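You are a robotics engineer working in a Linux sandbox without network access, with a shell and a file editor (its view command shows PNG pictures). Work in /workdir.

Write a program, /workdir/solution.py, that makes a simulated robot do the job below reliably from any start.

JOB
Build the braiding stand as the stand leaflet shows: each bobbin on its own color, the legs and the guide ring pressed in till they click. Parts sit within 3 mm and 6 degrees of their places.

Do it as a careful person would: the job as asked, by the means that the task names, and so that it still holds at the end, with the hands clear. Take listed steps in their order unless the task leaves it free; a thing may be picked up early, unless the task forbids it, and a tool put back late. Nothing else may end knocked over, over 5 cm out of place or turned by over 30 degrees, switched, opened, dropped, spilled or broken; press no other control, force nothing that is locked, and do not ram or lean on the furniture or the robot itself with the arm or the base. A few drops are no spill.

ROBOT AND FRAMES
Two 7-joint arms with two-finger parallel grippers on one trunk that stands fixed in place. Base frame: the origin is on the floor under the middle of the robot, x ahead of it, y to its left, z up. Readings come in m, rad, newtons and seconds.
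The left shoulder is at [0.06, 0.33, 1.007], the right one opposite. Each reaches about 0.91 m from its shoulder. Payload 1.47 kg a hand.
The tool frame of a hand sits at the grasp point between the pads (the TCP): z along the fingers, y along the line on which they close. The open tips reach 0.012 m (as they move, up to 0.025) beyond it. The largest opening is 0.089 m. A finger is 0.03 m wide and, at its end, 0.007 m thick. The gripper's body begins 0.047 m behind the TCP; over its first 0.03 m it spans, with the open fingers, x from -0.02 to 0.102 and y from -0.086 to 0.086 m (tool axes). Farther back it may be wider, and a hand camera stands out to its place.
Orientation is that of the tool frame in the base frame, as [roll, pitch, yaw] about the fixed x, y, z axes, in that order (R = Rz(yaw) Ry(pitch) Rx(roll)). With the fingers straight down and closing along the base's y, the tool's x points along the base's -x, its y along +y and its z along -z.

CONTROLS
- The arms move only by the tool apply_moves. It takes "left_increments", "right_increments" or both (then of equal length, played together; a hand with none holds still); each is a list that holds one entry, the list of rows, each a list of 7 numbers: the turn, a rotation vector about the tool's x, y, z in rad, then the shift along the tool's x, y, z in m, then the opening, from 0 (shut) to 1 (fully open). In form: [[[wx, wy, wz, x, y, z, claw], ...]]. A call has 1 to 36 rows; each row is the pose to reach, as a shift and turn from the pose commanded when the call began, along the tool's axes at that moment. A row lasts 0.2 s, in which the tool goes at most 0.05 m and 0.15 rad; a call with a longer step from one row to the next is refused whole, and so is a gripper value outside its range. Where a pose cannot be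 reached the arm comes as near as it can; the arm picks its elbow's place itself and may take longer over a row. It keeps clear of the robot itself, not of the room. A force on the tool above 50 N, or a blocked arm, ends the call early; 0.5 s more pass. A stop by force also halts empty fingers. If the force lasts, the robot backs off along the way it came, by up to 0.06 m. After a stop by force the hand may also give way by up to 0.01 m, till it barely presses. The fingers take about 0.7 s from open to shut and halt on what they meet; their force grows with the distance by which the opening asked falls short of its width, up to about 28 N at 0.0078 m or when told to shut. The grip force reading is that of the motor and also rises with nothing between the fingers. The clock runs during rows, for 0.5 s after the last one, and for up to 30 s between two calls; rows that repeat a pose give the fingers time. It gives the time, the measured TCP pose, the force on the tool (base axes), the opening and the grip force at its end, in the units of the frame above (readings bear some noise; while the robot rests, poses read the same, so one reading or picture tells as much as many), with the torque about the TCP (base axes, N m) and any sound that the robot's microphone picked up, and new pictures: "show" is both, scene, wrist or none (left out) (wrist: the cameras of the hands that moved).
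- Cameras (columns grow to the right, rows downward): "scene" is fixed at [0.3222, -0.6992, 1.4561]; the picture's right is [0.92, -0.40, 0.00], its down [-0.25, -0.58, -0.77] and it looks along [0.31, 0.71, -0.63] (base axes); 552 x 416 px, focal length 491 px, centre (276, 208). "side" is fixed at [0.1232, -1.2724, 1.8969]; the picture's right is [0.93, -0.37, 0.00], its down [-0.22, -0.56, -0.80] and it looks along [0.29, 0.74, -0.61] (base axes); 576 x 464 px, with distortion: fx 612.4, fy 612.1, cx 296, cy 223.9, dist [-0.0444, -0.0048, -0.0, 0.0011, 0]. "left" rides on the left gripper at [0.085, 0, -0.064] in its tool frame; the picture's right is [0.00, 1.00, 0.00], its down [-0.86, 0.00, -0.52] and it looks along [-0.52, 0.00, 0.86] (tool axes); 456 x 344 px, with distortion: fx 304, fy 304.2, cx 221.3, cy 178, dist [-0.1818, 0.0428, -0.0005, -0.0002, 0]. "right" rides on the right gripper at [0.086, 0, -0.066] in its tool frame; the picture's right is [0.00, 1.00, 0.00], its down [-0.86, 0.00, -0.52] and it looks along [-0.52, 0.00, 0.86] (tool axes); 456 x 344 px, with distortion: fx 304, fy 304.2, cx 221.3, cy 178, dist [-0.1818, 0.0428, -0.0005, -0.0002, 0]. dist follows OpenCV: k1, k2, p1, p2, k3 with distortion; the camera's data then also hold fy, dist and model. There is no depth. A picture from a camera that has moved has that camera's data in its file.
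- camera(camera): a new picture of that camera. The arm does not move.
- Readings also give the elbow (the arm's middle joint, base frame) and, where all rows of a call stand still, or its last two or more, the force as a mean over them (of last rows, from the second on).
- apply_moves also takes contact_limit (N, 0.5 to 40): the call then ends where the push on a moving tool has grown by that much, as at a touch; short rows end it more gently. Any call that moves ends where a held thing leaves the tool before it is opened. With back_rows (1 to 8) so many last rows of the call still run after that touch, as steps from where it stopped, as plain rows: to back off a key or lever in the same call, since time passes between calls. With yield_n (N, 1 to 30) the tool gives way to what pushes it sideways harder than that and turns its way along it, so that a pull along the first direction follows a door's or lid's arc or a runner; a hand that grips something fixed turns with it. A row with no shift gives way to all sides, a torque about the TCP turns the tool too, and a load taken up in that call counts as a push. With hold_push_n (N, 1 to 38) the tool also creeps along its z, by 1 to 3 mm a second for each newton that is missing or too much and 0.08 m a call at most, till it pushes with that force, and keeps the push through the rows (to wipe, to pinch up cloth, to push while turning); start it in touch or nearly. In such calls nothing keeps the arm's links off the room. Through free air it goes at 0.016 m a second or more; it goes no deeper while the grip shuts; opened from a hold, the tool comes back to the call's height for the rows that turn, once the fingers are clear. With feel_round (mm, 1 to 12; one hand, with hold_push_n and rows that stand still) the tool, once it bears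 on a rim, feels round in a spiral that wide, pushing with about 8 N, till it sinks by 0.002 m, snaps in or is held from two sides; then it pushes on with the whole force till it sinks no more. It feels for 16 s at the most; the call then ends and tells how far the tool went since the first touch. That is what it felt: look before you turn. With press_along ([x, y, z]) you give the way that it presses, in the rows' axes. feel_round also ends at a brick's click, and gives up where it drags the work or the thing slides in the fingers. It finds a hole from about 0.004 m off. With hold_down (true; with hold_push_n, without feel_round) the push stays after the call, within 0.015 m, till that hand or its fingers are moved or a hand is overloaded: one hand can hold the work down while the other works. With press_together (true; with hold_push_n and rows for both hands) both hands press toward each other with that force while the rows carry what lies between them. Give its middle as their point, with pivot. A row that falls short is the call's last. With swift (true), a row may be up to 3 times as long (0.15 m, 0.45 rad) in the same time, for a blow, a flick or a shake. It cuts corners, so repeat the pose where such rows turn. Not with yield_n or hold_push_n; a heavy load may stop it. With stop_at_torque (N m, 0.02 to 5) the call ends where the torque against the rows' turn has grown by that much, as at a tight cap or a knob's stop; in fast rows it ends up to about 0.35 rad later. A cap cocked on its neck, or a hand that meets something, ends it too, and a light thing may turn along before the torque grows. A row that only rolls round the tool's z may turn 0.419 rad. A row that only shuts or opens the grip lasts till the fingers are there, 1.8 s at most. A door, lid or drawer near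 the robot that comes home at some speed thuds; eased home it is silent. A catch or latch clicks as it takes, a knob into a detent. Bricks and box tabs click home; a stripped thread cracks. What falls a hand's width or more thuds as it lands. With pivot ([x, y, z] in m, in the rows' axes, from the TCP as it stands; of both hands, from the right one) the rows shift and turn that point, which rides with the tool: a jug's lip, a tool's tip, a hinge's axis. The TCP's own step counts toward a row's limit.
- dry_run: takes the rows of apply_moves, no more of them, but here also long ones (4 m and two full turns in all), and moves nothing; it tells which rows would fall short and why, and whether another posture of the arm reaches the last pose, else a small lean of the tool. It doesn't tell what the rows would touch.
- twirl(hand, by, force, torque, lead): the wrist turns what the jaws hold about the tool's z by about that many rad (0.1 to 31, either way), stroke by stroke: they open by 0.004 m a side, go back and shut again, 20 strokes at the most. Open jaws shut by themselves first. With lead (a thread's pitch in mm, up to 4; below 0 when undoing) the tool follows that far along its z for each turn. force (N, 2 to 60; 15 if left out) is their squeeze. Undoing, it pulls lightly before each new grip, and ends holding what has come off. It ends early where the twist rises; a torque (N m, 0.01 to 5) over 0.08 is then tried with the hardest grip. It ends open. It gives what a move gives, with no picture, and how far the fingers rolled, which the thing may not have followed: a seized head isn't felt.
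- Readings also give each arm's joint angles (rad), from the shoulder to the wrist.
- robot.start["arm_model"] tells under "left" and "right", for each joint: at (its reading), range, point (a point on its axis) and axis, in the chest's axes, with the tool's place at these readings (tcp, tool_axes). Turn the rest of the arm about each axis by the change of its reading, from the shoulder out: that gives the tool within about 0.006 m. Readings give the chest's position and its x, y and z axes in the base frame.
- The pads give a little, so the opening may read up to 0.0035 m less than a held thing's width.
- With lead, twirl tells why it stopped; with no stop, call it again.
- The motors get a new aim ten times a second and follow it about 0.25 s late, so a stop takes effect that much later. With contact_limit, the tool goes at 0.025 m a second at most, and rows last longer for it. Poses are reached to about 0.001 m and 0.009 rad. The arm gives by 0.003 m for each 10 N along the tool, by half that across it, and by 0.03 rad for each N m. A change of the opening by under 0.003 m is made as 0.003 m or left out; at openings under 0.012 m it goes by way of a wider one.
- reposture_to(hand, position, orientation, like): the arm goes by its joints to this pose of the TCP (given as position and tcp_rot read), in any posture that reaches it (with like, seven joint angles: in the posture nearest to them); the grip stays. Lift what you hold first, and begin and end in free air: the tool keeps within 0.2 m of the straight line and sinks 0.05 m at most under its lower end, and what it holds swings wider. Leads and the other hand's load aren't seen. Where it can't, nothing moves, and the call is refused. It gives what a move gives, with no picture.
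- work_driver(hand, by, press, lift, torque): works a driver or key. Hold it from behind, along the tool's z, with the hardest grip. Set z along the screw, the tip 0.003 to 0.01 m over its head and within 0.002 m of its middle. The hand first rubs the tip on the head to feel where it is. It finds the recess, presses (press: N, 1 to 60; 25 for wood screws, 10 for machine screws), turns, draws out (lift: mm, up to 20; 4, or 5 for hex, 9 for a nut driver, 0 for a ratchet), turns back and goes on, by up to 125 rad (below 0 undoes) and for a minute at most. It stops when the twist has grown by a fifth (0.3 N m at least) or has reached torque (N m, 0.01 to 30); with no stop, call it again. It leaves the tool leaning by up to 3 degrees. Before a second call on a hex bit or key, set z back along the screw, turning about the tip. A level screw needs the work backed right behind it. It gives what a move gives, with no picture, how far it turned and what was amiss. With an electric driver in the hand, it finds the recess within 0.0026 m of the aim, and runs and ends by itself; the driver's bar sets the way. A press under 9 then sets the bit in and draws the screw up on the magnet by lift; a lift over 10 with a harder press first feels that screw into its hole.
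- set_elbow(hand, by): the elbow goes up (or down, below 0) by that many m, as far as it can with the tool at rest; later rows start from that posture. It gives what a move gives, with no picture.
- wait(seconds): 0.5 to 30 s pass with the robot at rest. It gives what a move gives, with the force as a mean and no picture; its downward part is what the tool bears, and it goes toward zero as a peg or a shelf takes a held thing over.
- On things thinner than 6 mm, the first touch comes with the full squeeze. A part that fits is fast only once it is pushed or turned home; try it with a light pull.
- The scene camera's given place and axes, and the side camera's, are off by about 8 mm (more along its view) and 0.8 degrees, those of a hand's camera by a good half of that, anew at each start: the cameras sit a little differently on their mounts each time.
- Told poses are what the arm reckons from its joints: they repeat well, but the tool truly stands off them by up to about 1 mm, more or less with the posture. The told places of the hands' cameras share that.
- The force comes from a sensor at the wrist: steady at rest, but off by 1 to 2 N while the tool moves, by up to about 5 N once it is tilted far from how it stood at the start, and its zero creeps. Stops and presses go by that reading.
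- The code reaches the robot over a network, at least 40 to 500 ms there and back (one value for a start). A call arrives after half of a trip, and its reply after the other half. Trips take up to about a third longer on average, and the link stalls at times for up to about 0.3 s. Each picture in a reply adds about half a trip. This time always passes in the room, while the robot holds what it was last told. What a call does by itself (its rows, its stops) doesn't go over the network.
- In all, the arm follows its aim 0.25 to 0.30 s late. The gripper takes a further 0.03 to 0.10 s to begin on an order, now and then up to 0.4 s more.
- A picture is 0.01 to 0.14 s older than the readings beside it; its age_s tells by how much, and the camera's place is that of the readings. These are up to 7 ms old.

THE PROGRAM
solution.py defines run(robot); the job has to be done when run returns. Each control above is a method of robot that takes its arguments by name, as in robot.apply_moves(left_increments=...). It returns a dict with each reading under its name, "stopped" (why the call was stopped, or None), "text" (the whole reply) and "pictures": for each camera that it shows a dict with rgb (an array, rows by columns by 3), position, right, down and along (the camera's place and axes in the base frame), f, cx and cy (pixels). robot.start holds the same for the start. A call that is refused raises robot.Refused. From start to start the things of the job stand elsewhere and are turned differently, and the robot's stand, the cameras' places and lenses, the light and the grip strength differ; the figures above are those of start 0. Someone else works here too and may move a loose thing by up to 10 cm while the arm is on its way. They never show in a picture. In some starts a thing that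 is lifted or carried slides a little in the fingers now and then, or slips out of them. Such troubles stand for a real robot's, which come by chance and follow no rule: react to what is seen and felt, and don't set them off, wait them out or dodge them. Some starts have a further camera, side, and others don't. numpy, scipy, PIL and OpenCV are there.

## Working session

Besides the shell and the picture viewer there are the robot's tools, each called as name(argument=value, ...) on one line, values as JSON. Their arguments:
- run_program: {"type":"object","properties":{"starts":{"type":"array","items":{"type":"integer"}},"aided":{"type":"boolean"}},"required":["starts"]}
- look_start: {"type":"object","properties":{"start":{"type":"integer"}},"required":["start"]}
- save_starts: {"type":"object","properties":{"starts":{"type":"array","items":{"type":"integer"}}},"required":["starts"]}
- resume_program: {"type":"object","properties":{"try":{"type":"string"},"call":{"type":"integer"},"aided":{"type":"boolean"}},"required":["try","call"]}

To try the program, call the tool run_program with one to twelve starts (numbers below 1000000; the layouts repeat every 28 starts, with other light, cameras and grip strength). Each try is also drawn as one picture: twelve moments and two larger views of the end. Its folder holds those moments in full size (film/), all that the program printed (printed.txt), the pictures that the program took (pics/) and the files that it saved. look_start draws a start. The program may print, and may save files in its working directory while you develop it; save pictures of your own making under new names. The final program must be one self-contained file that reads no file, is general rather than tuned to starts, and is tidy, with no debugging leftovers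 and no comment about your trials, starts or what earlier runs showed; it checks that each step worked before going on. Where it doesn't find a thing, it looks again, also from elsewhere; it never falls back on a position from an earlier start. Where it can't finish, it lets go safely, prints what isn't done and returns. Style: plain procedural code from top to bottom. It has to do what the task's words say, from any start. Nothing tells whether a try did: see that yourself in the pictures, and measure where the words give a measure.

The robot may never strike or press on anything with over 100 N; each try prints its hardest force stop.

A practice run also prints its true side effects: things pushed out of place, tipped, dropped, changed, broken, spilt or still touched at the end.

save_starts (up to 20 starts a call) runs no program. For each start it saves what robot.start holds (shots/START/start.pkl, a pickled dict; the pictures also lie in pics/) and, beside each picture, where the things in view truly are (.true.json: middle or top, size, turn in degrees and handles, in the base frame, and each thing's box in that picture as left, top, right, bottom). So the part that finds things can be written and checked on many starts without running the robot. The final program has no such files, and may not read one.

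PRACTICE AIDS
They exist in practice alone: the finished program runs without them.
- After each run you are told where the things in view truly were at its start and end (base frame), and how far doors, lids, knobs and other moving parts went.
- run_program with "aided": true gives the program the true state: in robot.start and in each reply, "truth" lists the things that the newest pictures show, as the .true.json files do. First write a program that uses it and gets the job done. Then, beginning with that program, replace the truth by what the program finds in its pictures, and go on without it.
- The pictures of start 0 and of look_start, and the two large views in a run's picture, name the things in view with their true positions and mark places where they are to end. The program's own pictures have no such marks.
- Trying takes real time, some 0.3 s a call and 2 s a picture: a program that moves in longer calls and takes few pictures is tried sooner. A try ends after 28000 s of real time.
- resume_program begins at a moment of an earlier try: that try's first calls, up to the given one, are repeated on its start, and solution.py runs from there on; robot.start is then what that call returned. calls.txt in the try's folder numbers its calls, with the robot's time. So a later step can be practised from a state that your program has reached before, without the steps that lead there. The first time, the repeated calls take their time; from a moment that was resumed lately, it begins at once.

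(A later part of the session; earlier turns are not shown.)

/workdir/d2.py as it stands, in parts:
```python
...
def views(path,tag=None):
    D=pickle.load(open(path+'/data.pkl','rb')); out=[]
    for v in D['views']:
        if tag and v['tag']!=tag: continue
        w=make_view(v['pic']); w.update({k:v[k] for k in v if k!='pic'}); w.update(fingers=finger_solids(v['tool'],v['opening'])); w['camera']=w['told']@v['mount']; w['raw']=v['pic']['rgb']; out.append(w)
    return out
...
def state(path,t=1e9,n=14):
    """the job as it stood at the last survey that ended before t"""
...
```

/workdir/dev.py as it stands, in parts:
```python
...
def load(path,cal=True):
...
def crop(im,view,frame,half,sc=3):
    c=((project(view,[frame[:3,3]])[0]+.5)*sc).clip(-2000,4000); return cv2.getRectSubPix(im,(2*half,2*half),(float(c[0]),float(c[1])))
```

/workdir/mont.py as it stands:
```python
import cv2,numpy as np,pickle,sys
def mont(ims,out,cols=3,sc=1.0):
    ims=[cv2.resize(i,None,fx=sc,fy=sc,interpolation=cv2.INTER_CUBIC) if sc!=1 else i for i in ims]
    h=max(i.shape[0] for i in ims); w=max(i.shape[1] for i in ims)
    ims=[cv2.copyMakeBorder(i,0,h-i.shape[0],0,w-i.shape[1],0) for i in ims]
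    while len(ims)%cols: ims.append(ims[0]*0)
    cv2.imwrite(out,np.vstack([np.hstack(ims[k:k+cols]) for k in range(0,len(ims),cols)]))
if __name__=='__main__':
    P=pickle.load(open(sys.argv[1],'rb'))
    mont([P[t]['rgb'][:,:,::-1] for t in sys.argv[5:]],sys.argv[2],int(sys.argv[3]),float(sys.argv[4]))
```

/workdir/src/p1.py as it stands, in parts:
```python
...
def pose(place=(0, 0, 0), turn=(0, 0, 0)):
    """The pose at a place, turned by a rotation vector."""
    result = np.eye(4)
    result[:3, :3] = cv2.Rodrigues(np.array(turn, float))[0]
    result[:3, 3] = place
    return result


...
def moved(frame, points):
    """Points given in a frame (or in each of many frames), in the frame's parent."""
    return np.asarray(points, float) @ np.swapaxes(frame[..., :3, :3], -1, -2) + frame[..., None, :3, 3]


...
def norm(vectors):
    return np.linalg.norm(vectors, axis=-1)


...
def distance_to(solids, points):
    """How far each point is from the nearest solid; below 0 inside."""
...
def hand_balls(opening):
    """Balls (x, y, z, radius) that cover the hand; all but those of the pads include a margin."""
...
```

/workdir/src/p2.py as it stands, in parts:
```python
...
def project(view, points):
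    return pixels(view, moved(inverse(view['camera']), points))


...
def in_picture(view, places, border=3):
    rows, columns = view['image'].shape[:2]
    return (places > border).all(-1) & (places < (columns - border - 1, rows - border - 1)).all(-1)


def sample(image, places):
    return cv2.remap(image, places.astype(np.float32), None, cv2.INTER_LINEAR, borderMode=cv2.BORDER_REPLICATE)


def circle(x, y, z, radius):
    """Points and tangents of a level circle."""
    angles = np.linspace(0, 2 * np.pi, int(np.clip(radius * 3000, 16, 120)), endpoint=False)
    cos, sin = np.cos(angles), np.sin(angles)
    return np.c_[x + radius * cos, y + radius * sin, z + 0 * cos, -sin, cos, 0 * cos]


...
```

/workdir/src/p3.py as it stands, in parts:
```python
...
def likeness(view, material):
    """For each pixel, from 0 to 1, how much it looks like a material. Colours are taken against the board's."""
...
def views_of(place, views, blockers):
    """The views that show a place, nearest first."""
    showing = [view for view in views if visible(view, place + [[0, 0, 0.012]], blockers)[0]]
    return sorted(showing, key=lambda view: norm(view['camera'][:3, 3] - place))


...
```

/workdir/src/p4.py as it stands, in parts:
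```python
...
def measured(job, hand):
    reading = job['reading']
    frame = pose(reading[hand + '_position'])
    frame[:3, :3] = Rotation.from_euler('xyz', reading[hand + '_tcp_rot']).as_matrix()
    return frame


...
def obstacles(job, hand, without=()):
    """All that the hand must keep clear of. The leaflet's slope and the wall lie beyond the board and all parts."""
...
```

run_program(starts=[252,253,256,257,259,261], aided=true)

```text
start 252: the program ran to its end; ended at 1214 s after 694 calls; force stops 0; side effects: none; picture: runs/022_start252/film.png
truly, at the start (base frame, m): large counterweight middle [0.556, -0.073, 0.755], turned -117.0 degrees; small counterweight middle [0.499, -0.291, 0.755], turned -80.0 degrees; wound bobbin middle [0.831, 0.272, 0.758], turned -146.0 degrees; wound bobbin middle [0.493, 0.225, 0.766], turned 153.0 degrees; wound bobbin middle [0.65, 0.323, 0.766], turned 125.0 degrees; wound bobbin middle [0.805, 0.164, 0.766], turned -99.0 degrees; round stand top middle [0.71, -0.21, 0.77], turned -90.0 degrees; stand leg middle [0.56, 0.185, 0.823], turned -90.0 degrees; stand leg middle [0.62, 0.185, 0.823], turned -90.0 degrees; stand leg middle [0.68, 0.185, 0.823], turned -90.0 degrees; stand leg middle [0.74, 0.185, 0.823], turned -90.0 degrees; guide ring middle [0.746, -0.338, 0.75], turned 68.0 degrees; stand parts board middle [0.65, 0.015, 0.753], turned -90.0 degrees; stand base middle [0.69, 0.015, 0.776], turned -90.0 degrees
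truly, at the end (base frame, m): large counterweight middle [0.69, 0.016, 0.778], turned -63.0 degrees; small counterweight middle [0.69, 0.015, 0.792], turned 3.0 degrees; wound bobbin middle [0.689, -0.05, 0.789], turned 148.0 degrees; wound bobbin middle [0.756, 0.014, 0.789], turned 78.0 degrees; wound bobbin middle [0.624, 0.015, 0.789], turned 94.0 degrees; wound bobbin middle [0.69, 0.082, 0.789], turned -96.0 degrees; round stand top middle [0.71, -0.21, 0.77], turned -90.0 degrees; stand leg middle [0.699, 0.04, 0.79], turned -132.0 degrees; stand leg middle [0.62, 0.185, 0.823], turned -90.0 degrees; stand leg middle [0.68, 0.185, 0.823], turned -90.0 degrees; stand leg middle [0.74, 0.185, 0.823], turned -90.0 degrees; guide ring middle [0.746, -0.338, 0.75], turned 68.0 degrees
small weight: the fingers stand at 0.0 mm
leg 1: no grasp was found
leg 1: no grasp was found
leg 1: no grasp was found
leg 1: no grasp was found
not done: leg 1

start 253: the program ran to its end; ended at 1482 s after 937 calls; force stops 0; side effects: none; picture: runs/022_start253/film.png
truly, at the start (base frame, m): large counterweight middle [0.729, -0.125, 0.755], turned -94.0 degrees; small counterweight middle [0.472, -0.249, 0.755], turned -152.0 degrees; wound bobbin middle [0.461, 0.227, 0.766], turned 135.0 degrees; wound bobbin middle [0.419, 0.172, 0.762], turned 19.0 degrees; wound bobbin middle [0.715, 0.367, 0.755], turned -177.0 degrees; wound bobbin middle [0.756, 0.275, 0.766], turned 157.0 degrees; round stand top middle [0.66, -0.21, 0.77], turned -90.0 degrees; stand leg middle [0.51, 0.185, 0.823], turned -90.0 degrees; stand leg middle [0.57, 0.185, 0.823], turned -90.0 degrees; stand leg middle [0.63, 0.185, 0.823], turned -90.0 degrees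; stand leg middle [0.69, 0.185, 0.823], turned -90.0 degrees; guide ring middle [0.561, -0.368, 0.75], turned 127.0 degrees; stand parts board middle [0.6, 0.015, 0.753], turned -90.0 degrees; stand base middle [0.64, 0.015, 0.776], turned -90.0 degrees
truly, at the end (base frame, m): large counterweight middle [0.64, 0.014, 0.778], turned -116.0 degrees; small counterweight middle [0.64, 0.014, 0.792], turned -53.0 degrees; wound bobbin middle [0.64, -0.052, 0.789], turned 180.0 degrees; wound bobbin middle [0.706, 0.014, 0.789], turned -10.0 degrees; wound bobbin middle [0.574, 0.014, 0.789], turned 156.0 degrees; wound bobbin middle [0.641, 0.079, 0.789], turned -167.0 degrees; round stand top middle [0.64, 0.013, 0.893], turned 0.0 degrees; stand leg middle [0.676, -0.022, 0.828], turned -90.0 degrees; stand leg middle [0.676, 0.05, 0.828], turned -81.0 degrees; stand leg middle [0.604, -0.022, 0.828], turned -119.0 degrees; stand leg middle [0.604, 0.05, 0.828], turned -139.0 degrees; guide ring middle [0.64, 0.013, 0.899], turned 17.0 degrees
red bobbin: no free way for the right hand

start 256: the program ran to its end; ended at 1819 s after 1069 calls; force stops 0; side effects: none; picture: runs/022_start256/film.png
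truly, at the start (base frame, m): large counterweight middle [0.378, -0.178, 0.753], turned -79.0 degrees; small counterweight middle [0.597, -0.407, 0.755], turned -177.0 degrees; wound bobbin middle [0.386, -0.096, 0.766], turned -42.0 degrees; wound bobbin middle [0.547, 0.141, 0.766], turned -73.0 degrees; wound bobbin middle [0.659, 0.258, 0.761], turned 12.0 degrees; wound bobbin middle [0.393, 0.045, 0.766], turned 5.0 degrees; round stand top middle [0.61, -0.31, 0.77], turned -90.0 degrees; stand leg middle [0.46, 0.085, 0.823], turned -90.0 degrees; stand leg middle [0.52, 0.085, 0.823], turned -90.0 degrees; stand leg middle [0.58, 0.085, 0.823], turned -90.0 degrees; stand leg middle [0.64, 0.085, 0.823], turned -90.0 degrees; guide ring middle [0.397, -0.42, 0.755], turned -23.0 degrees; stand parts board middle [0.55, -0.085, 0.753], turned -90.0 degrees; stand base middle [0.59, -0.085, 0.776], turned -90.0 degrees
truly, at the end (base frame, m): large counterweight middle [0.59, -0.086, 0.778], turned -127.0 degrees; small counterweight middle [0.59, -0.086, 0.792], turned -109.0 degrees; wound bobbin middle [0.59, -0.152, 0.789], turned 100.0 degrees; wound bobbin middle [0.655, -0.086, 0.789], turned 111.0 degrees; wound bobbin middle [0.524, -0.086, 0.789], turned 173.0 degrees; wound bobbin middle [0.59, -0.021, 0.789], turned 116.0 degrees; round stand top middle [0.59, -0.086, 0.893], turned -90.0 degrees; stand leg middle [0.626, -0.122, 0.828], turned 17.0 degrees; stand leg middle [0.626, -0.05, 0.828], turned -81.0 degrees; stand leg middle [0.554, -0.122, 0.828], turned -101.0 degrees; stand leg middle [0.554, -0.05, 0.828], turned -114.0 degrees; guide ring middle [0.59, -0.086, 0.899], turned 14.0 degrees
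red bobbin: stopped in row 5 (left hand): the held thing left the tool; the comman

start 257: the program ran to its end; ended at 1903 s after 1129 calls; force stops 0; side effects: none; picture: runs/022_start257/film.png
truly, at the start (base frame, m): large counterweight middle [0.451, -0.062, 0.755], turned -5.0 degrees; small counterweight middle [0.426, -0.215, 0.752], turned -67.0 degrees; wound bobbin middle [0.698, 0.194, 0.766], turned 36.0 degrees; wound bobbin middle [0.469, 0.114, 0.766], turned 136.0 degrees; wound bobbin middle [0.497, 0.184, 0.766], turned -119.0 degrees; wound bobbin middle [0.716, 0.379, 0.766], turned -8.0 degrees; round stand top middle [0.66, -0.16, 0.77], turned -90.0 degrees; stand leg middle [0.51, 0.235, 0.823], turned -90.0 degrees; stand leg middle [0.57, 0.235, 0.823], turned -90.0 degrees; stand leg middle [0.63, 0.235, 0.823], turned -90.0 degrees; stand leg middle [0.69, 0.235, 0.823], turned -90.0 degrees; guide ring middle [0.527, -0.147, 0.758], turned -43.0 degrees; stand parts board middle [0.6, 0.065, 0.753], turned -90.0 degrees; stand base middle [0.64, 0.065, 0.776], turned -90.0 degrees
truly, at the end (base frame, m): large counterweight middle [0.641, 0.065, 0.778], turned -6.0 degrees; small counterweight middle [0.64, 0.065, 0.792], turned 58.0 degrees; wound bobbin middle [0.641, -0.001, 0.789], turned -45.0 degrees; wound bobbin middle [0.707, 0.065, 0.789], turned -56.0 degrees; wound bobbin middle [0.574, 0.066, 0.789], turned -22.0 degrees; wound bobbin middle [0.641, 0.131, 0.789], turned -101.0 degrees; round stand top middle [0.64, 0.066, 0.893], turned -90.0 degrees; stand leg middle [0.676, 0.029, 0.828], turned -115.0 degrees; stand leg middle [0.676, 0.101, 0.828], turned -56.0 degrees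; stand leg middle [0.604, 0.029, 0.828], turned -120.0 degrees; stand leg middle [0.604, 0.101, 0.828], turned 18.0 degrees; guide ring middle [0.64, 0.066, 0.899], turned -84.0 degrees
green bobbin: it is no longer where it was seen
blue bobbin: stopped (left hand): the held thing left the tool; the commanded pose 
top: stopped in row 1 (right hand): the held thing left the tool; the comma
ring: stopped in row 2 (left hand): the held thing left the tool; the comman

start 259: the program ran to its end; ended at 2873 s after 1514 calls; force stops 0; side effects: none; picture: runs/022_start259/film.png
truly, at the start (base frame, m): large counterweight middle [0.566, -0.127, 0.755], turned 21.0 degrees; small counterweight middle [0.557, -0.235, 0.755], turned 91.0 degrees; wound bobbin middle [0.803, 0.196, 0.766], turned 154.0 degrees; wound bobbin middle [0.542, 0.266, 0.766], turned 167.0 degrees; wound bobbin middle [0.468, 0.063, 0.758], turned -156.0 degrees; wound bobbin middle [0.646, 0.359, 0.761], turned 47.0 degrees; round stand top middle [0.71, -0.21, 0.77], turned -90.0 degrees; stand leg middle [0.56, 0.185, 0.823], turned -90.0 degrees; stand leg middle [0.62, 0.185, 0.823], turned -90.0 degrees; stand leg middle [0.68, 0.185, 0.823], turned -90.0 degrees; stand leg middle [0.74, 0.185, 0.823], turned -90.0 degrees; guide ring middle [0.473, -0.222, 0.756], turned 2.0 degrees; stand parts board middle [0.65, 0.015, 0.753], turned -90.0 degrees; stand base middle [0.69, 0.015, 0.776], turned -90.0 degrees
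truly, at the end (base frame, m): large counterweight middle [0.691, 0.015, 0.778], turned -25.0 degrees; small counterweight middle [0.691, 0.015, 0.792], turned 50.0 degrees; wound bobbin middle [0.691, -0.052, 0.789], turned -114.0 degrees; wound bobbin middle [0.645, 0.176, 0.781], turned 165.0 degrees; wound bobbin middle [0.625, 0.014, 0.789], turned 176.0 degrees; wound bobbin middle [0.69, 0.081, 0.789], turned -1.0 degrees; round stand top middle [0.691, 0.014, 0.893], turned 0.0 degrees; stand leg middle [0.726, -0.021, 0.828], turned -130.0 degrees; stand leg middle [0.726, 0.051, 0.828], turned -62.0 degrees; stand leg middle [0.654, -0.021, 0.828], turned 103.0 degrees; stand leg middle [0.654, 0.051, 0.828], turned -102.0 degrees; guide ring middle [0.691, 0.014, 0.899], turned 142.0 degrees
large weight: stopped in row 1 (left hand): the held thing left the tool; the comman
red bobbin: no grasp was found
red bobbin: no grasp was found
red bobbin: no grasp was found
red bobbin: no grasp was found
not done: red bobbin
green bobbin: stopped in row 4 (left hand): the held thing left the tool; the comman
green bobbin: stopped in row 4 (left hand): the held thing left the tool; the comman
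a view was left out: no free way for the left hand
blue bobbin: the fingers touched something on their way to it
blue bobbin: the fingers touched something on their way to it
blue bobbin: the fingers touched something on their way to it

start 261: the program ran to its end; ended at 2125 s after 1266 calls; force stops 0; side effects: stand bobbin orange was dropped, not set down; stand bobbin blue was dropped, not set down; stand bobbin yellow was dropped, not set down; picture: runs/022_start261/film.png
truly, at the start (base frame, m): large counterweight middle [0.471, -0.035, 0.752], turned -94.0 degrees; small counterweight middle [0.601, -0.374, 0.747], turned -34.0 degrees; wound bobbin middle [0.672, 0.285, 0.766], turned 133.0 degrees; wound bobbin middle [0.579, 0.179, 0.766], turned 51.0 degrees; wound bobbin middle [0.61, 0.308, 0.761], turned -161.0 degrees; wound bobbin middle [0.692, 0.094, 0.766], turned 46.0 degrees; round stand top middle [0.71, -0.26, 0.77], turned -90.0 degrees; stand leg middle [0.56, 0.135, 0.823], turned -90.0 degrees; stand leg middle [0.62, 0.135, 0.823], turned -90.0 degrees; stand leg middle [0.68, 0.135, 0.823], turned -90.0 degrees; stand leg middle [0.74, 0.135, 0.823], turned -90.0 degrees; guide ring middle [0.523, -0.236, 0.758], turned -70.0 degrees; stand parts board middle [0.65, -0.035, 0.753], turned -90.0 degrees; stand base middle [0.69, -0.035, 0.776], turned -90.0 degrees
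truly, at the end (base frame, m): large counterweight middle [0.69, -0.035, 0.778], turned 2.0 degrees; small counterweight middle [0.691, -0.035, 0.792], turned -15.0 degrees; wound bobbin middle [0.691, -0.101, 0.789], turned -98.0 degrees; wound bobbin middle [0.709, 0.121, 0.784], turned 74.0 degrees; wound bobbin middle [0.625, -0.035, 0.789], turned 56.0 degrees; wound bobbin middle [0.689, 0.031, 0.789], turned 22.0 degrees; round stand top middle [0.69, -0.035, 0.893], turned 0.0 degrees; stand leg middle [0.726, -0.071, 0.828], turned -105.0 degrees; stand leg middle [0.726, 0.001, 0.828], turned -128.0 degrees; stand leg middle [0.654, -0.071, 0.828], turned -105.0 degrees; stand leg middle [0.654, 0.001, 0.828], turned -108.0 degrees; guide ring middle [0.688, -0.037, 0.908], turned -119.0 degrees
red bobbin: it is no longer where it was seen
red bobbin: no grasp was found
red bobbin: no grasp was found
red bobbin: no grasp was found
not done: red bobbin
ring: it was not found
a view was left out: no free way for the left hand
ring: it is no longer where it was seen
ring: it was not found
a view was left out: no free way for the left hand
ring: it was not found
not done: ring
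```

```bash
cd /workdir; cat > t20.py <<'EOF'
# short story of drops and setbacks
import re,sys
for path in sys.argv[1:]:
    print('==',path[5:]); L=open(path+'/log.txt').read().split('\n'); name=None; out=[]; pl=''
    for l in L:
        l=re.sub(' +',' ',l.strip()); t=l.split(' ')[0].split('.')[0]
        m=re.search(r'CHOOSE (.*?) (left|right) (seat|\(.relay)',l)
        if m:
            if m.group(1)!=name: out.append('\n'+m.group(1)+':'); name=m.group(1)
            out.append(m.group(2)[0].upper()+('' if m.group(3)=='seat' else '-relay'))
        m=re.search(r'plan \w+ (\S+) pick tilt (\d+).*place tilt (\d+).*?\] (w\d+ to \d+)?',l)
        if m: pl='%s %s>%s %s'%(m.group(1),m.group(2),m.group(3),re.findall(r'w\d+ to \d+',l) or '')
        if 'set_fingers' in l and pl: out.append('(%s)'%pl.strip()); pl=''
        if 'DROPPED' in l: out.append('DROP@%s z%s'%(t,re.search(r'(\S+?) ?\]',l).group(1)[:4]))
        elif 'SETBACK' in l and 'purpose' not in l:
            s=l.split('SETBACK ')[1]; out.append('!%s@%s'%('SLIP' if 'left the tool' in s else s[:22],t))
        if 'STOCK' in l and name:
            m=re.search(r"'%s': \((\[.*?\]), (\S+?)\)"%name,l); out.append('%s/%.0f'%(m.group(1).replace(' ',''),float(m.group(2))) if m else 'gone')
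        if 'lowered False' in l: out.append('miss')
    print('\n'.join(x for x in ' '.join(out).split('\n') if re.search('DROP|!|relay|miss',x)))
EOF
python t20.py runs/022_*
```

```text
== 022_start252
large weight: L (1.45 10>10) DROP@128 z0.81 [0.554,-0.075,0.753]/0 R (1.49 10>10) 
small weight: R (1.77 10>10) !the fingers stand at 0@278 [0.548,-0.264,0.755]/0 R (2.03 10>10) 
green bobbin: L (3.25 50>50) DROP@476 z0.93 [0.718,0.083,0.787]/0 R (0.78 20>20) 
blue bobbin: L (0.79 20>20) DROP@687 z0.90 [0.712,-0.011,0.788]/0 R (1.30 20>20) 
leg 1: L (0.64 20>20) DROP@833 z0.98 [0.699,0.04,0.788]/81 !no grasp was found@896 [0.697,0.039,0.791]/81 !no grasp was found@988 [0.699,0.04,0.789]/81 !no grasp was found@1083 [0.697,0.039,0.791]/81 !no grasp was found@1177
== 022_start253
small weight: R (1.26 0>0) DROP@151 z0.89 [0.62,-0.074,0.778]/0 L (1.40 0>0) 
red bobbin: L (0.69 9>20) DROP@295 z0.81 [0.46,0.169,0.763]/91 R !no free way for the ri@381 [0.461,0.171,0.763]/91 L (2.86 40>50) 
green bobbin: L (0.43 10>10) DROP@531 z0.96 [0.734,0.218,0.765]/0 L (1.23 10>10) 
leg 2: L (0.40 10>10) DROP@802 z0.91 [0.58,0.174,0.822]/13 R (0.83 19>20) 
leg 3: L (0.36 0>0) miss 
leg 4: L (0.36 0>0) DROP@1003 z0.97 [0.7,0.194,0.823]/167 R-relay (6.23 48>32 ['w16 to 90']) [0.464,-0.195,0.754]/87 R (2.47 51>40) 
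ring: R (2.12 10>10) DROP@1327 z0.98 [0.612,-0.347,0.752]/0 R (2.59 10>10)
== 022_start256
small weight: R (1.29 0>0) DROP@147 z0.87 [0.608,-0.336,0.781]/3 R (1.83 2>0) 
red bobbin: L (0.81 20>20) !SLIP@318 [0.545,0.14,0.764]/0 R (1.13 10>10) 
green bobbin: L (0.37 0>0) DROP@479 z0.94 [0.559,-0.006,0.785]/90 R (2.07 49>40) 
yellow bobbin: L (0.45 16>0) DROP@637 z0.96 [0.495,0.047,0.762]/89 R-relay (7.21 10>5 ['w36 to 90']) [0.412,-0.003,0.761]/90 L (2.03 40>50) 
blue bobbin: R (0.37 0>0) DROP@907 z0.87 [0.404,-0.067,0.762]/91 L (2.15 40>50) 
leg 1: R (0.34 0>0) DROP@1056 z0.97 [0.554,0.004,0.778]/90 L-relay (4.35 26>5 ['w16 to 90']) [0.411,0.212,0.754]/91 L (2.57 52>40) miss 
leg 3: R (0.40 1>0) DROP@1443 z0.97 [0.545,-0.147,0.778]/91 R (2.35 41>50) 
top: R (0.49 0>0) DROP@1646 z0.81 [0.606,-0.313,0.769]/0 R (0.99 0>0) 
== 022_start257
red bobbin: L (0.48 10>10) DROP@223 z0.82 [0.473,0.08,0.762]/90 R (1.96 40>50) 
green bobbin: L !it is no longer where @364 [0.673,0.353,0.765]/0 L (0.84 0>0) DROP@491 z0.96 [0.673,0.352,0.765]/0 L (1.35 0>0) 
blue bobbin: L (1.44 20>20) DROP@687 z0.82 [0.732,0.191,0.761]/91 L-relay (7.34 5>5 ['w36 to 90']) !SLIP@809 [0.531,-0.117,0.762]/90 R-relay (6.64 5>5 ['w36 to 90']) [0.468,-0.005,0.764]/90 L (1.94 50>40) 
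leg 2: L (0.38 0>0) DROP@1095 z0.97 [0.582,0.139,0.778]/90 L-relay (4.08 6>0 ['w16 to 90']) [0.466,0.357,0.754]/89 L (3.79 35>60) 
leg 4: L (0.34 0>0) DROP@1452 z0.91 [0.617,0.23,0.774]/90 L (4.61 32>60) 
top: R (0.61 0>0) !SLIP@1627 [0.663,-0.157,0.771]/0 R (1.14 0>0) 
ring: L (2.18 0>0) !SLIP@1775 [0.525,-0.159,0.757]/0 R (2.20 10>10)
== 022_start259
large weight: L (1.36 10>10) !SLIP@137 [0.565,-0.129,0.753]/0 R (1.40 10>10) 
red bobbin: L (0.97 20>20) DROP@334 z0.96 [0.643,0.176,0.779]/91 !no grasp was found@402 [0.644,0.175,0.781]/88 !no grasp was found@508 [0.643,0.176,0.779]/91 !no grasp was found@610 [0.644,0.175,0.781]/92 !no grasp was found@708 [0.643,0.176,0.78]/89 
green bobbin: L (0.42 8>10) !SLIP@869 [0.739,0.366,0.751]/91 L-relay (5.84 12>51 ['w30 to 29']) !SLIP@1000 [0.615,0.362,0.754]/0 L (1.46 0>0) 
yellow bobbin: L (0.39 0>0) DROP@1175 z0.88 [0.513,0.044,0.763]/0 R (0.36 0>0) 
blue bobbin: L (1.92 30>30) DROP@1339 z0.81 !no free way for the le@1340 [0.8,0.196,0.763]/0 L !the fingers touched so@1469 [0.8,0.196,0.763]/0 L !the fingers touched so@1594 [0.8,0.196,0.763]/0 L !the fingers touched so@1721 [0.8,0.196,0.764]/0 L (5.45 40>40) 
leg 1: L (0.65 20>20) DROP@1897 z0.97 [0.774,-0.049,0.777]/91 L-relay (6.17 19>21 ['w16 to 90']) [0.513,0.309,0.754]/90 L (2.70 31>60) 
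leg 2: L (0.52 10>10) DROP@2217 z0.91 [0.619,0.185,0.822]/0 L (1.03 10>10) 
leg 3: L (0.40 10>10) DROP@2386 z0.97 [0.652,0.075,0.776]/90 L-relay (4.15 3>0 ['w16 to 90']) [0.514,0.31,0.754]/91 L (3.30 36>60) 
== 022_start261
large weight: R (1.51 3>10) DROP@118 z0.88 [0.609,-0.012,0.777]/0 L (1.61 10>10) 
small weight: R (1.83 10>10) DROP@274 z0.87 [0.625,-0.329,0.756]/0 R (1.93 0>0) 
red bobbin: L !it is no longer where @414 [0.673,0.205,0.766]/0 L (1.62 20>20) DROP@539 z0.97 [0.709,0.121,0.784]/0 !no grasp was found@600 [0.71,0.121,0.784]/0 !no grasp was found@693 [0.709,0.121,0.784]/0 !no grasp was found@785 [0.71,0.121,0.784]/0 
yellow bobbin: L (0.42 7>10) DROP@966 z0.96 [0.625,0.085,0.763]/89 R-relay (7.37 20>5 ['w36 to 90']) [0.513,-0.004,0.764]/89 L (1.94 50>40) 
blue bobbin: L (0.71 20>20) DROP@1239 z0.96 [0.722,0.238,0.762]/91 L (2.99 30>60) 
ring: R (2.18 10>10) DROP@1648 z0.98 gone !it was not found@1712 !no free way for the le@1743 [0.453,0.236,0.766]/126 L-relay !it is no longer where @1888 gone !it was not found@1956 !no free way for the le@2043 gone !it was not found@2086
```

```bash
cd /workdir && cat > t17.py <<'EOF'
from dev import *
from d2 import *
ims=[]
for s,pl,t0 in ((252,(0.699,0.04,0.79),835),(259,(0.644,0.175,0.781),336),(261,(0.688,-0.037,0.908),1650)):
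    V=[v for v in views('runs/022_start%d'%s,'survey') if v['time']>t0][:14]
    V=[v for v in V if in_picture(v,project(v,[pl]),10)[0]]; V.sort(key=lambda v:norm(v['camera'][:3,3]-pl)); print(len(V))
    row=[]
    for v in V[:4]:
        im=cv2.resize(v['image'].clip(0,255).astype(np.uint8)[:,:,::-1],None,fx=1.5,fy=1.5,interpolation=cv2.INTER_CUBIC)
        row.append(crop(im,v,pose(pl),130,1.5))
    ims.append(np.hstack(row+[row[0]*0]*(4-len(row))))
cv2.imwrite('v/a.png',np.vstack(ims))
EOF
python t17.py; grep "tumbled ring" runs/022_start261/log.txt | cut -c1-200; grep -B2 "touched something" runs/022_start259/log.txt | grep -v "^--" | sed 's/  */ /g' | cut -c1-150
```

```text
10
10
8
1712.9   tumbled ring [('0.36', [0.914, 0.12, 0.79], 68.4), ('0.34', [0.44, 0.224, 0.777], 98.0), ('0.31', [0.899, 0.132, 0.807], 110.2)] 19s
1841.1   tumbled ring [('0.28', [0.913, 0.103, 0.773], 75.6), ('0.46', [0.453, 0.236, 0.766], 125.8), ('0.31', [0.934, 0.202, 0.765], 85.1)] 40s
1956.3   tumbled ring [('0.36', [0.916, 0.117, 0.786], 69.4), ('0.29', [0.925, 0.109, 0.766], 66.0), ('0.33', [0.432, 0.213, 0.774], 45.0)] 19s
2086.0   tumbled ring [('0.28', [0.914, 0.102, 0.775], 74.9), ('0.29', [0.455, -0.011, 0.83], 75.0), ('0.24', [0.91, 0.13, 0.804], 107.2)] 44s
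1457.7 plan left 2.64 pick tilt 40 [-0.8 1. -1.4] place tilt 40 [0.9 0.8 1.5] grasp [ 7. 0. 21.7] 0.4s
1469.0 feel_to l [0.7979 0.2068 0.792 ] lag [-0.4 3.7 4.8] F [ 1.1 -0.8 -0.2] op 0.0437 touch 
1469.0 SETBACK the fingers touched something on their way to it
1584.2 plan left 3.91 pick tilt 50 [-1.1 0.9 1.9] place tilt 50 [ 1.2 0.8 -1.9] grasp [-7. 0. 16.7] 0.3s
1594.4 feel_to l [0.7946 0.2127 0.7917] lag [-3.2 10. 10.9] F [ 1.9 -0.9 0.4] op 0.0437 touch 
1594.4 SETBACK the fingers touched something on their way to it
1708.1 plan left 4.74 pick tilt 30 [-0.6 1. -1.6] place tilt 30 [0.6 0.8 1.7] grasp [ 0. 0. 21.7] 0.4s
1721.8 feel_to l [0.7974 0.2091 0.794 ] lag [-0.2 4. 9.3] F [ 0.9 -0.8 1.1] op 0.0437 touch 
1721.8 SETBACK the fingers touched something on their way to it
```

View /workdir/v/a.png

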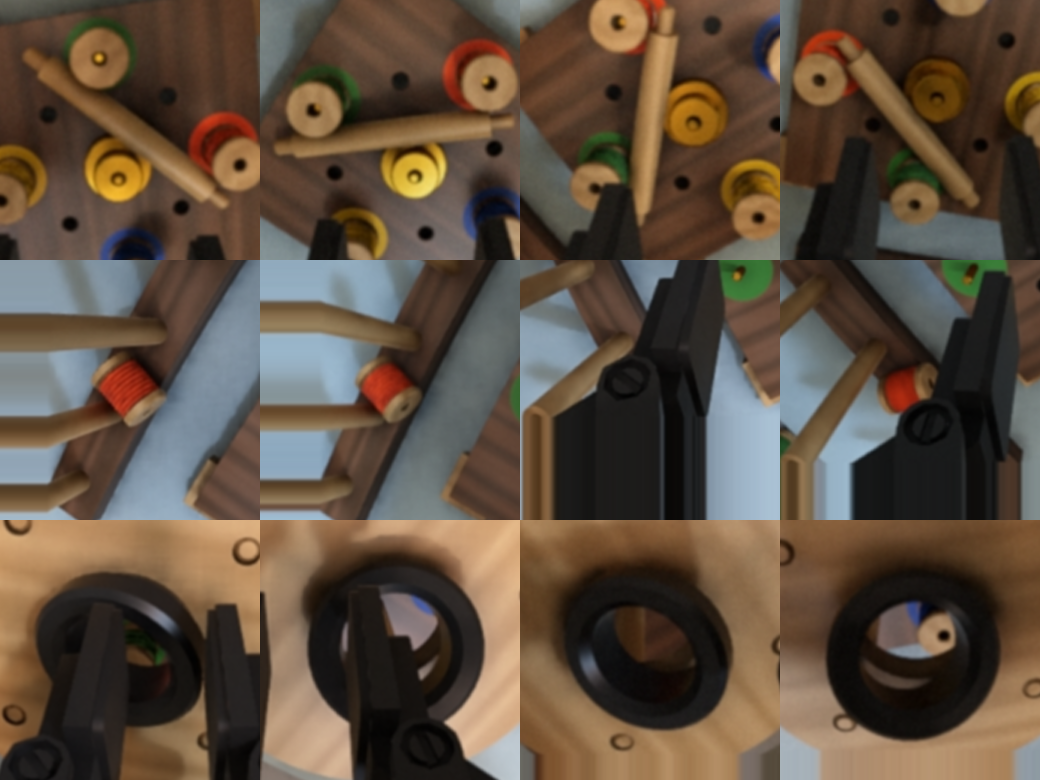

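```bash
cd /workdir && grep -B6 "touched something" runs/022_start259/log.txt | grep "look \[" | sed 's/  */ /g' | cut -c1-150; cat > t12.py <<'EOF'
from dev import *
from d2 import *
D=pickle.load(open('runs/022_start259/data.pkl','rb'))
S=[s for s in D['sends'] if s['who']=='feel_to' and s['r']['stopped'] and 1460<s['r']['time']<1730]
for s in S:
    job=state('runs/022_start259',s['r']['time']); job['reading']=s['r']; v=[v for v in views('runs/022_start259','look_again') if v['time']<s['r']['time']][-1]; job['parts']=v['parts']; job['stand']=v['stand']
    tool=measured(job,'left'); b=hand_balls(.044); P=moved(tool,b[:,:3]); so=obstacles(job,'left'); 
    G=np.array([distance_to([x],P)-b[:,3] for x in so]); k=np.argsort(G.min(1))[:3]
    names=['fix']*14+['other','table','wall','leaflet']+list(job['parts'])
    print([(names[i],round(1000*G[i].min(),1),(b[G[i].argmin()]*1000).round().tolist()) for i in k], s['r']['left_ft_torque'],tool[:3,:3].round(1).tolist())
job=state('runs/022_start261',1715); pl=np.array((0.688,-0.037,0.908))
V=views_of(pl,job['views'],[])[:4]; print(len(V))
cv2.imwrite('v/a.png',np.vstack([np.hstack([v['image'][::2,::2,::-1] for v in V]),np.hstack([np.dstack([likeness(v,'black')[::2,::2]*255]*3) for v in V])]))
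for v in V:
    p=project(v,pl+circle(0,0,0.006,.024)[::9,:3]); p=p[in_picture(v,p)]; print(np.log(sample(v['image'],p[None])[0]/v['board']['colour']+.06).round(1).tolist()[:5])
EOF
python t12.py
```

```text
1457.7 look [0.8006 0.1949 0.7661] 0.1 truth wound bobbin err [-0.4 -1.1 0.1] tilt 0 3.9s
1584.2 look [0.8007 0.195 0.7647] 0.2 truth wound bobbin err [-0.3 -1. -1.3] tilt 0 4.1s
1708.1 look [0.8005 0.1947 0.7659] 0.1 truth wound bobbin err [-0.5 -1.3 -0.1] tilt 0 4.1s
[('fix', np.float64(2.9), [12.0, -26.0, 19.0, 4.0]), ('blue bobbin', np.float64(6.5), [0.0, -26.0, 19.0, 4.0]), ('leg 4', np.float64(14.0), [0.0, -58.0, -49.0, 16.0])] [-0.07, -0.07, 0.09] [[-0.2, 1.0, 0.2], [0.7, 0.3, -0.6], [-0.6, -0.0, -0.8]]
[('fix', np.float64(3.1), [-12.0, 26.0, 19.0, 4.0]), ('blue bobbin', np.float64(6.8), [0.0, 26.0, 19.0, 4.0]), ('leg 4', np.float64(15.9), [0.0, 30.0, 6.0, 8.0])] [-0.09, -0.02, 0.08] [[0.2, -0.9, 0.3], [-0.6, -0.4, -0.7], [0.8, -0.0, -0.6]]
[('fix', np.float64(3.2), [12.0, -26.0, 19.0, 4.0]), ('blue bobbin', np.float64(6.8), [0.0, -26.0, 19.0, 4.0]), ('leg 4', np.float64(9.3), [0.0, -58.0, -49.0, 16.0])] [-0.05, -0.03, 0.08] [[-0.2, 1.0, 0.1], [0.8, 0.3, -0.5], [-0.5, 0.0, -0.9]]
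4
[[-1.7999999523162842, -2.0, -2.0999999046325684], [-1.399999976158142, -1.5, -1.600000023841858], [-1.5, -1.600000023841858, -1.7999999523162842], [-1.399999976158142, -1.7000000476837158, -1.899999976158142], [-1.7000000476837158, -1.899999976158142, -2.0999999046325684]]
[[-1.899999976158142, -2.0, -2.0999999046325684], [-1.5, -1.600000023841858, -1.600000023841858], [-0.20000000298023224, -0.5, -0.800000011920929], [-1.2999999523162842, -1.399999976158142, -1.5], [-1.399999976158142, -1.399999976158142, -1.5]]
[[-1.600000023841858, -1.7000000476837158, -1.7999999523162842], [-1.2000000476837158, -1.399999976158142, -1.5], [-1.2999999523162842, -1.5, -1.7000000476837158], [-1.2000000476837158, -1.5, -1.7999999523162842], [-1.7000000476837158, -1.7999999523162842, -2.0]]
[[-1.2000000476837158, -1.2999999523162842, -1.2999999523162842], [-0.800000011920929, -1.100000023841858, -1.399999976158142], [-0.699999988079071, -1.0, -1.2999999523162842], [-0.5, -0.800000011920929, -1.2000000476837158], [-0.20000000298023224, -0.699999988079071, -1.100000023841858]][ WARN:0@2.908] global loadsave.cpp:1063 imwrite_ Unsupported depth image for selected encoder is fallbacked to CV_8U.
```

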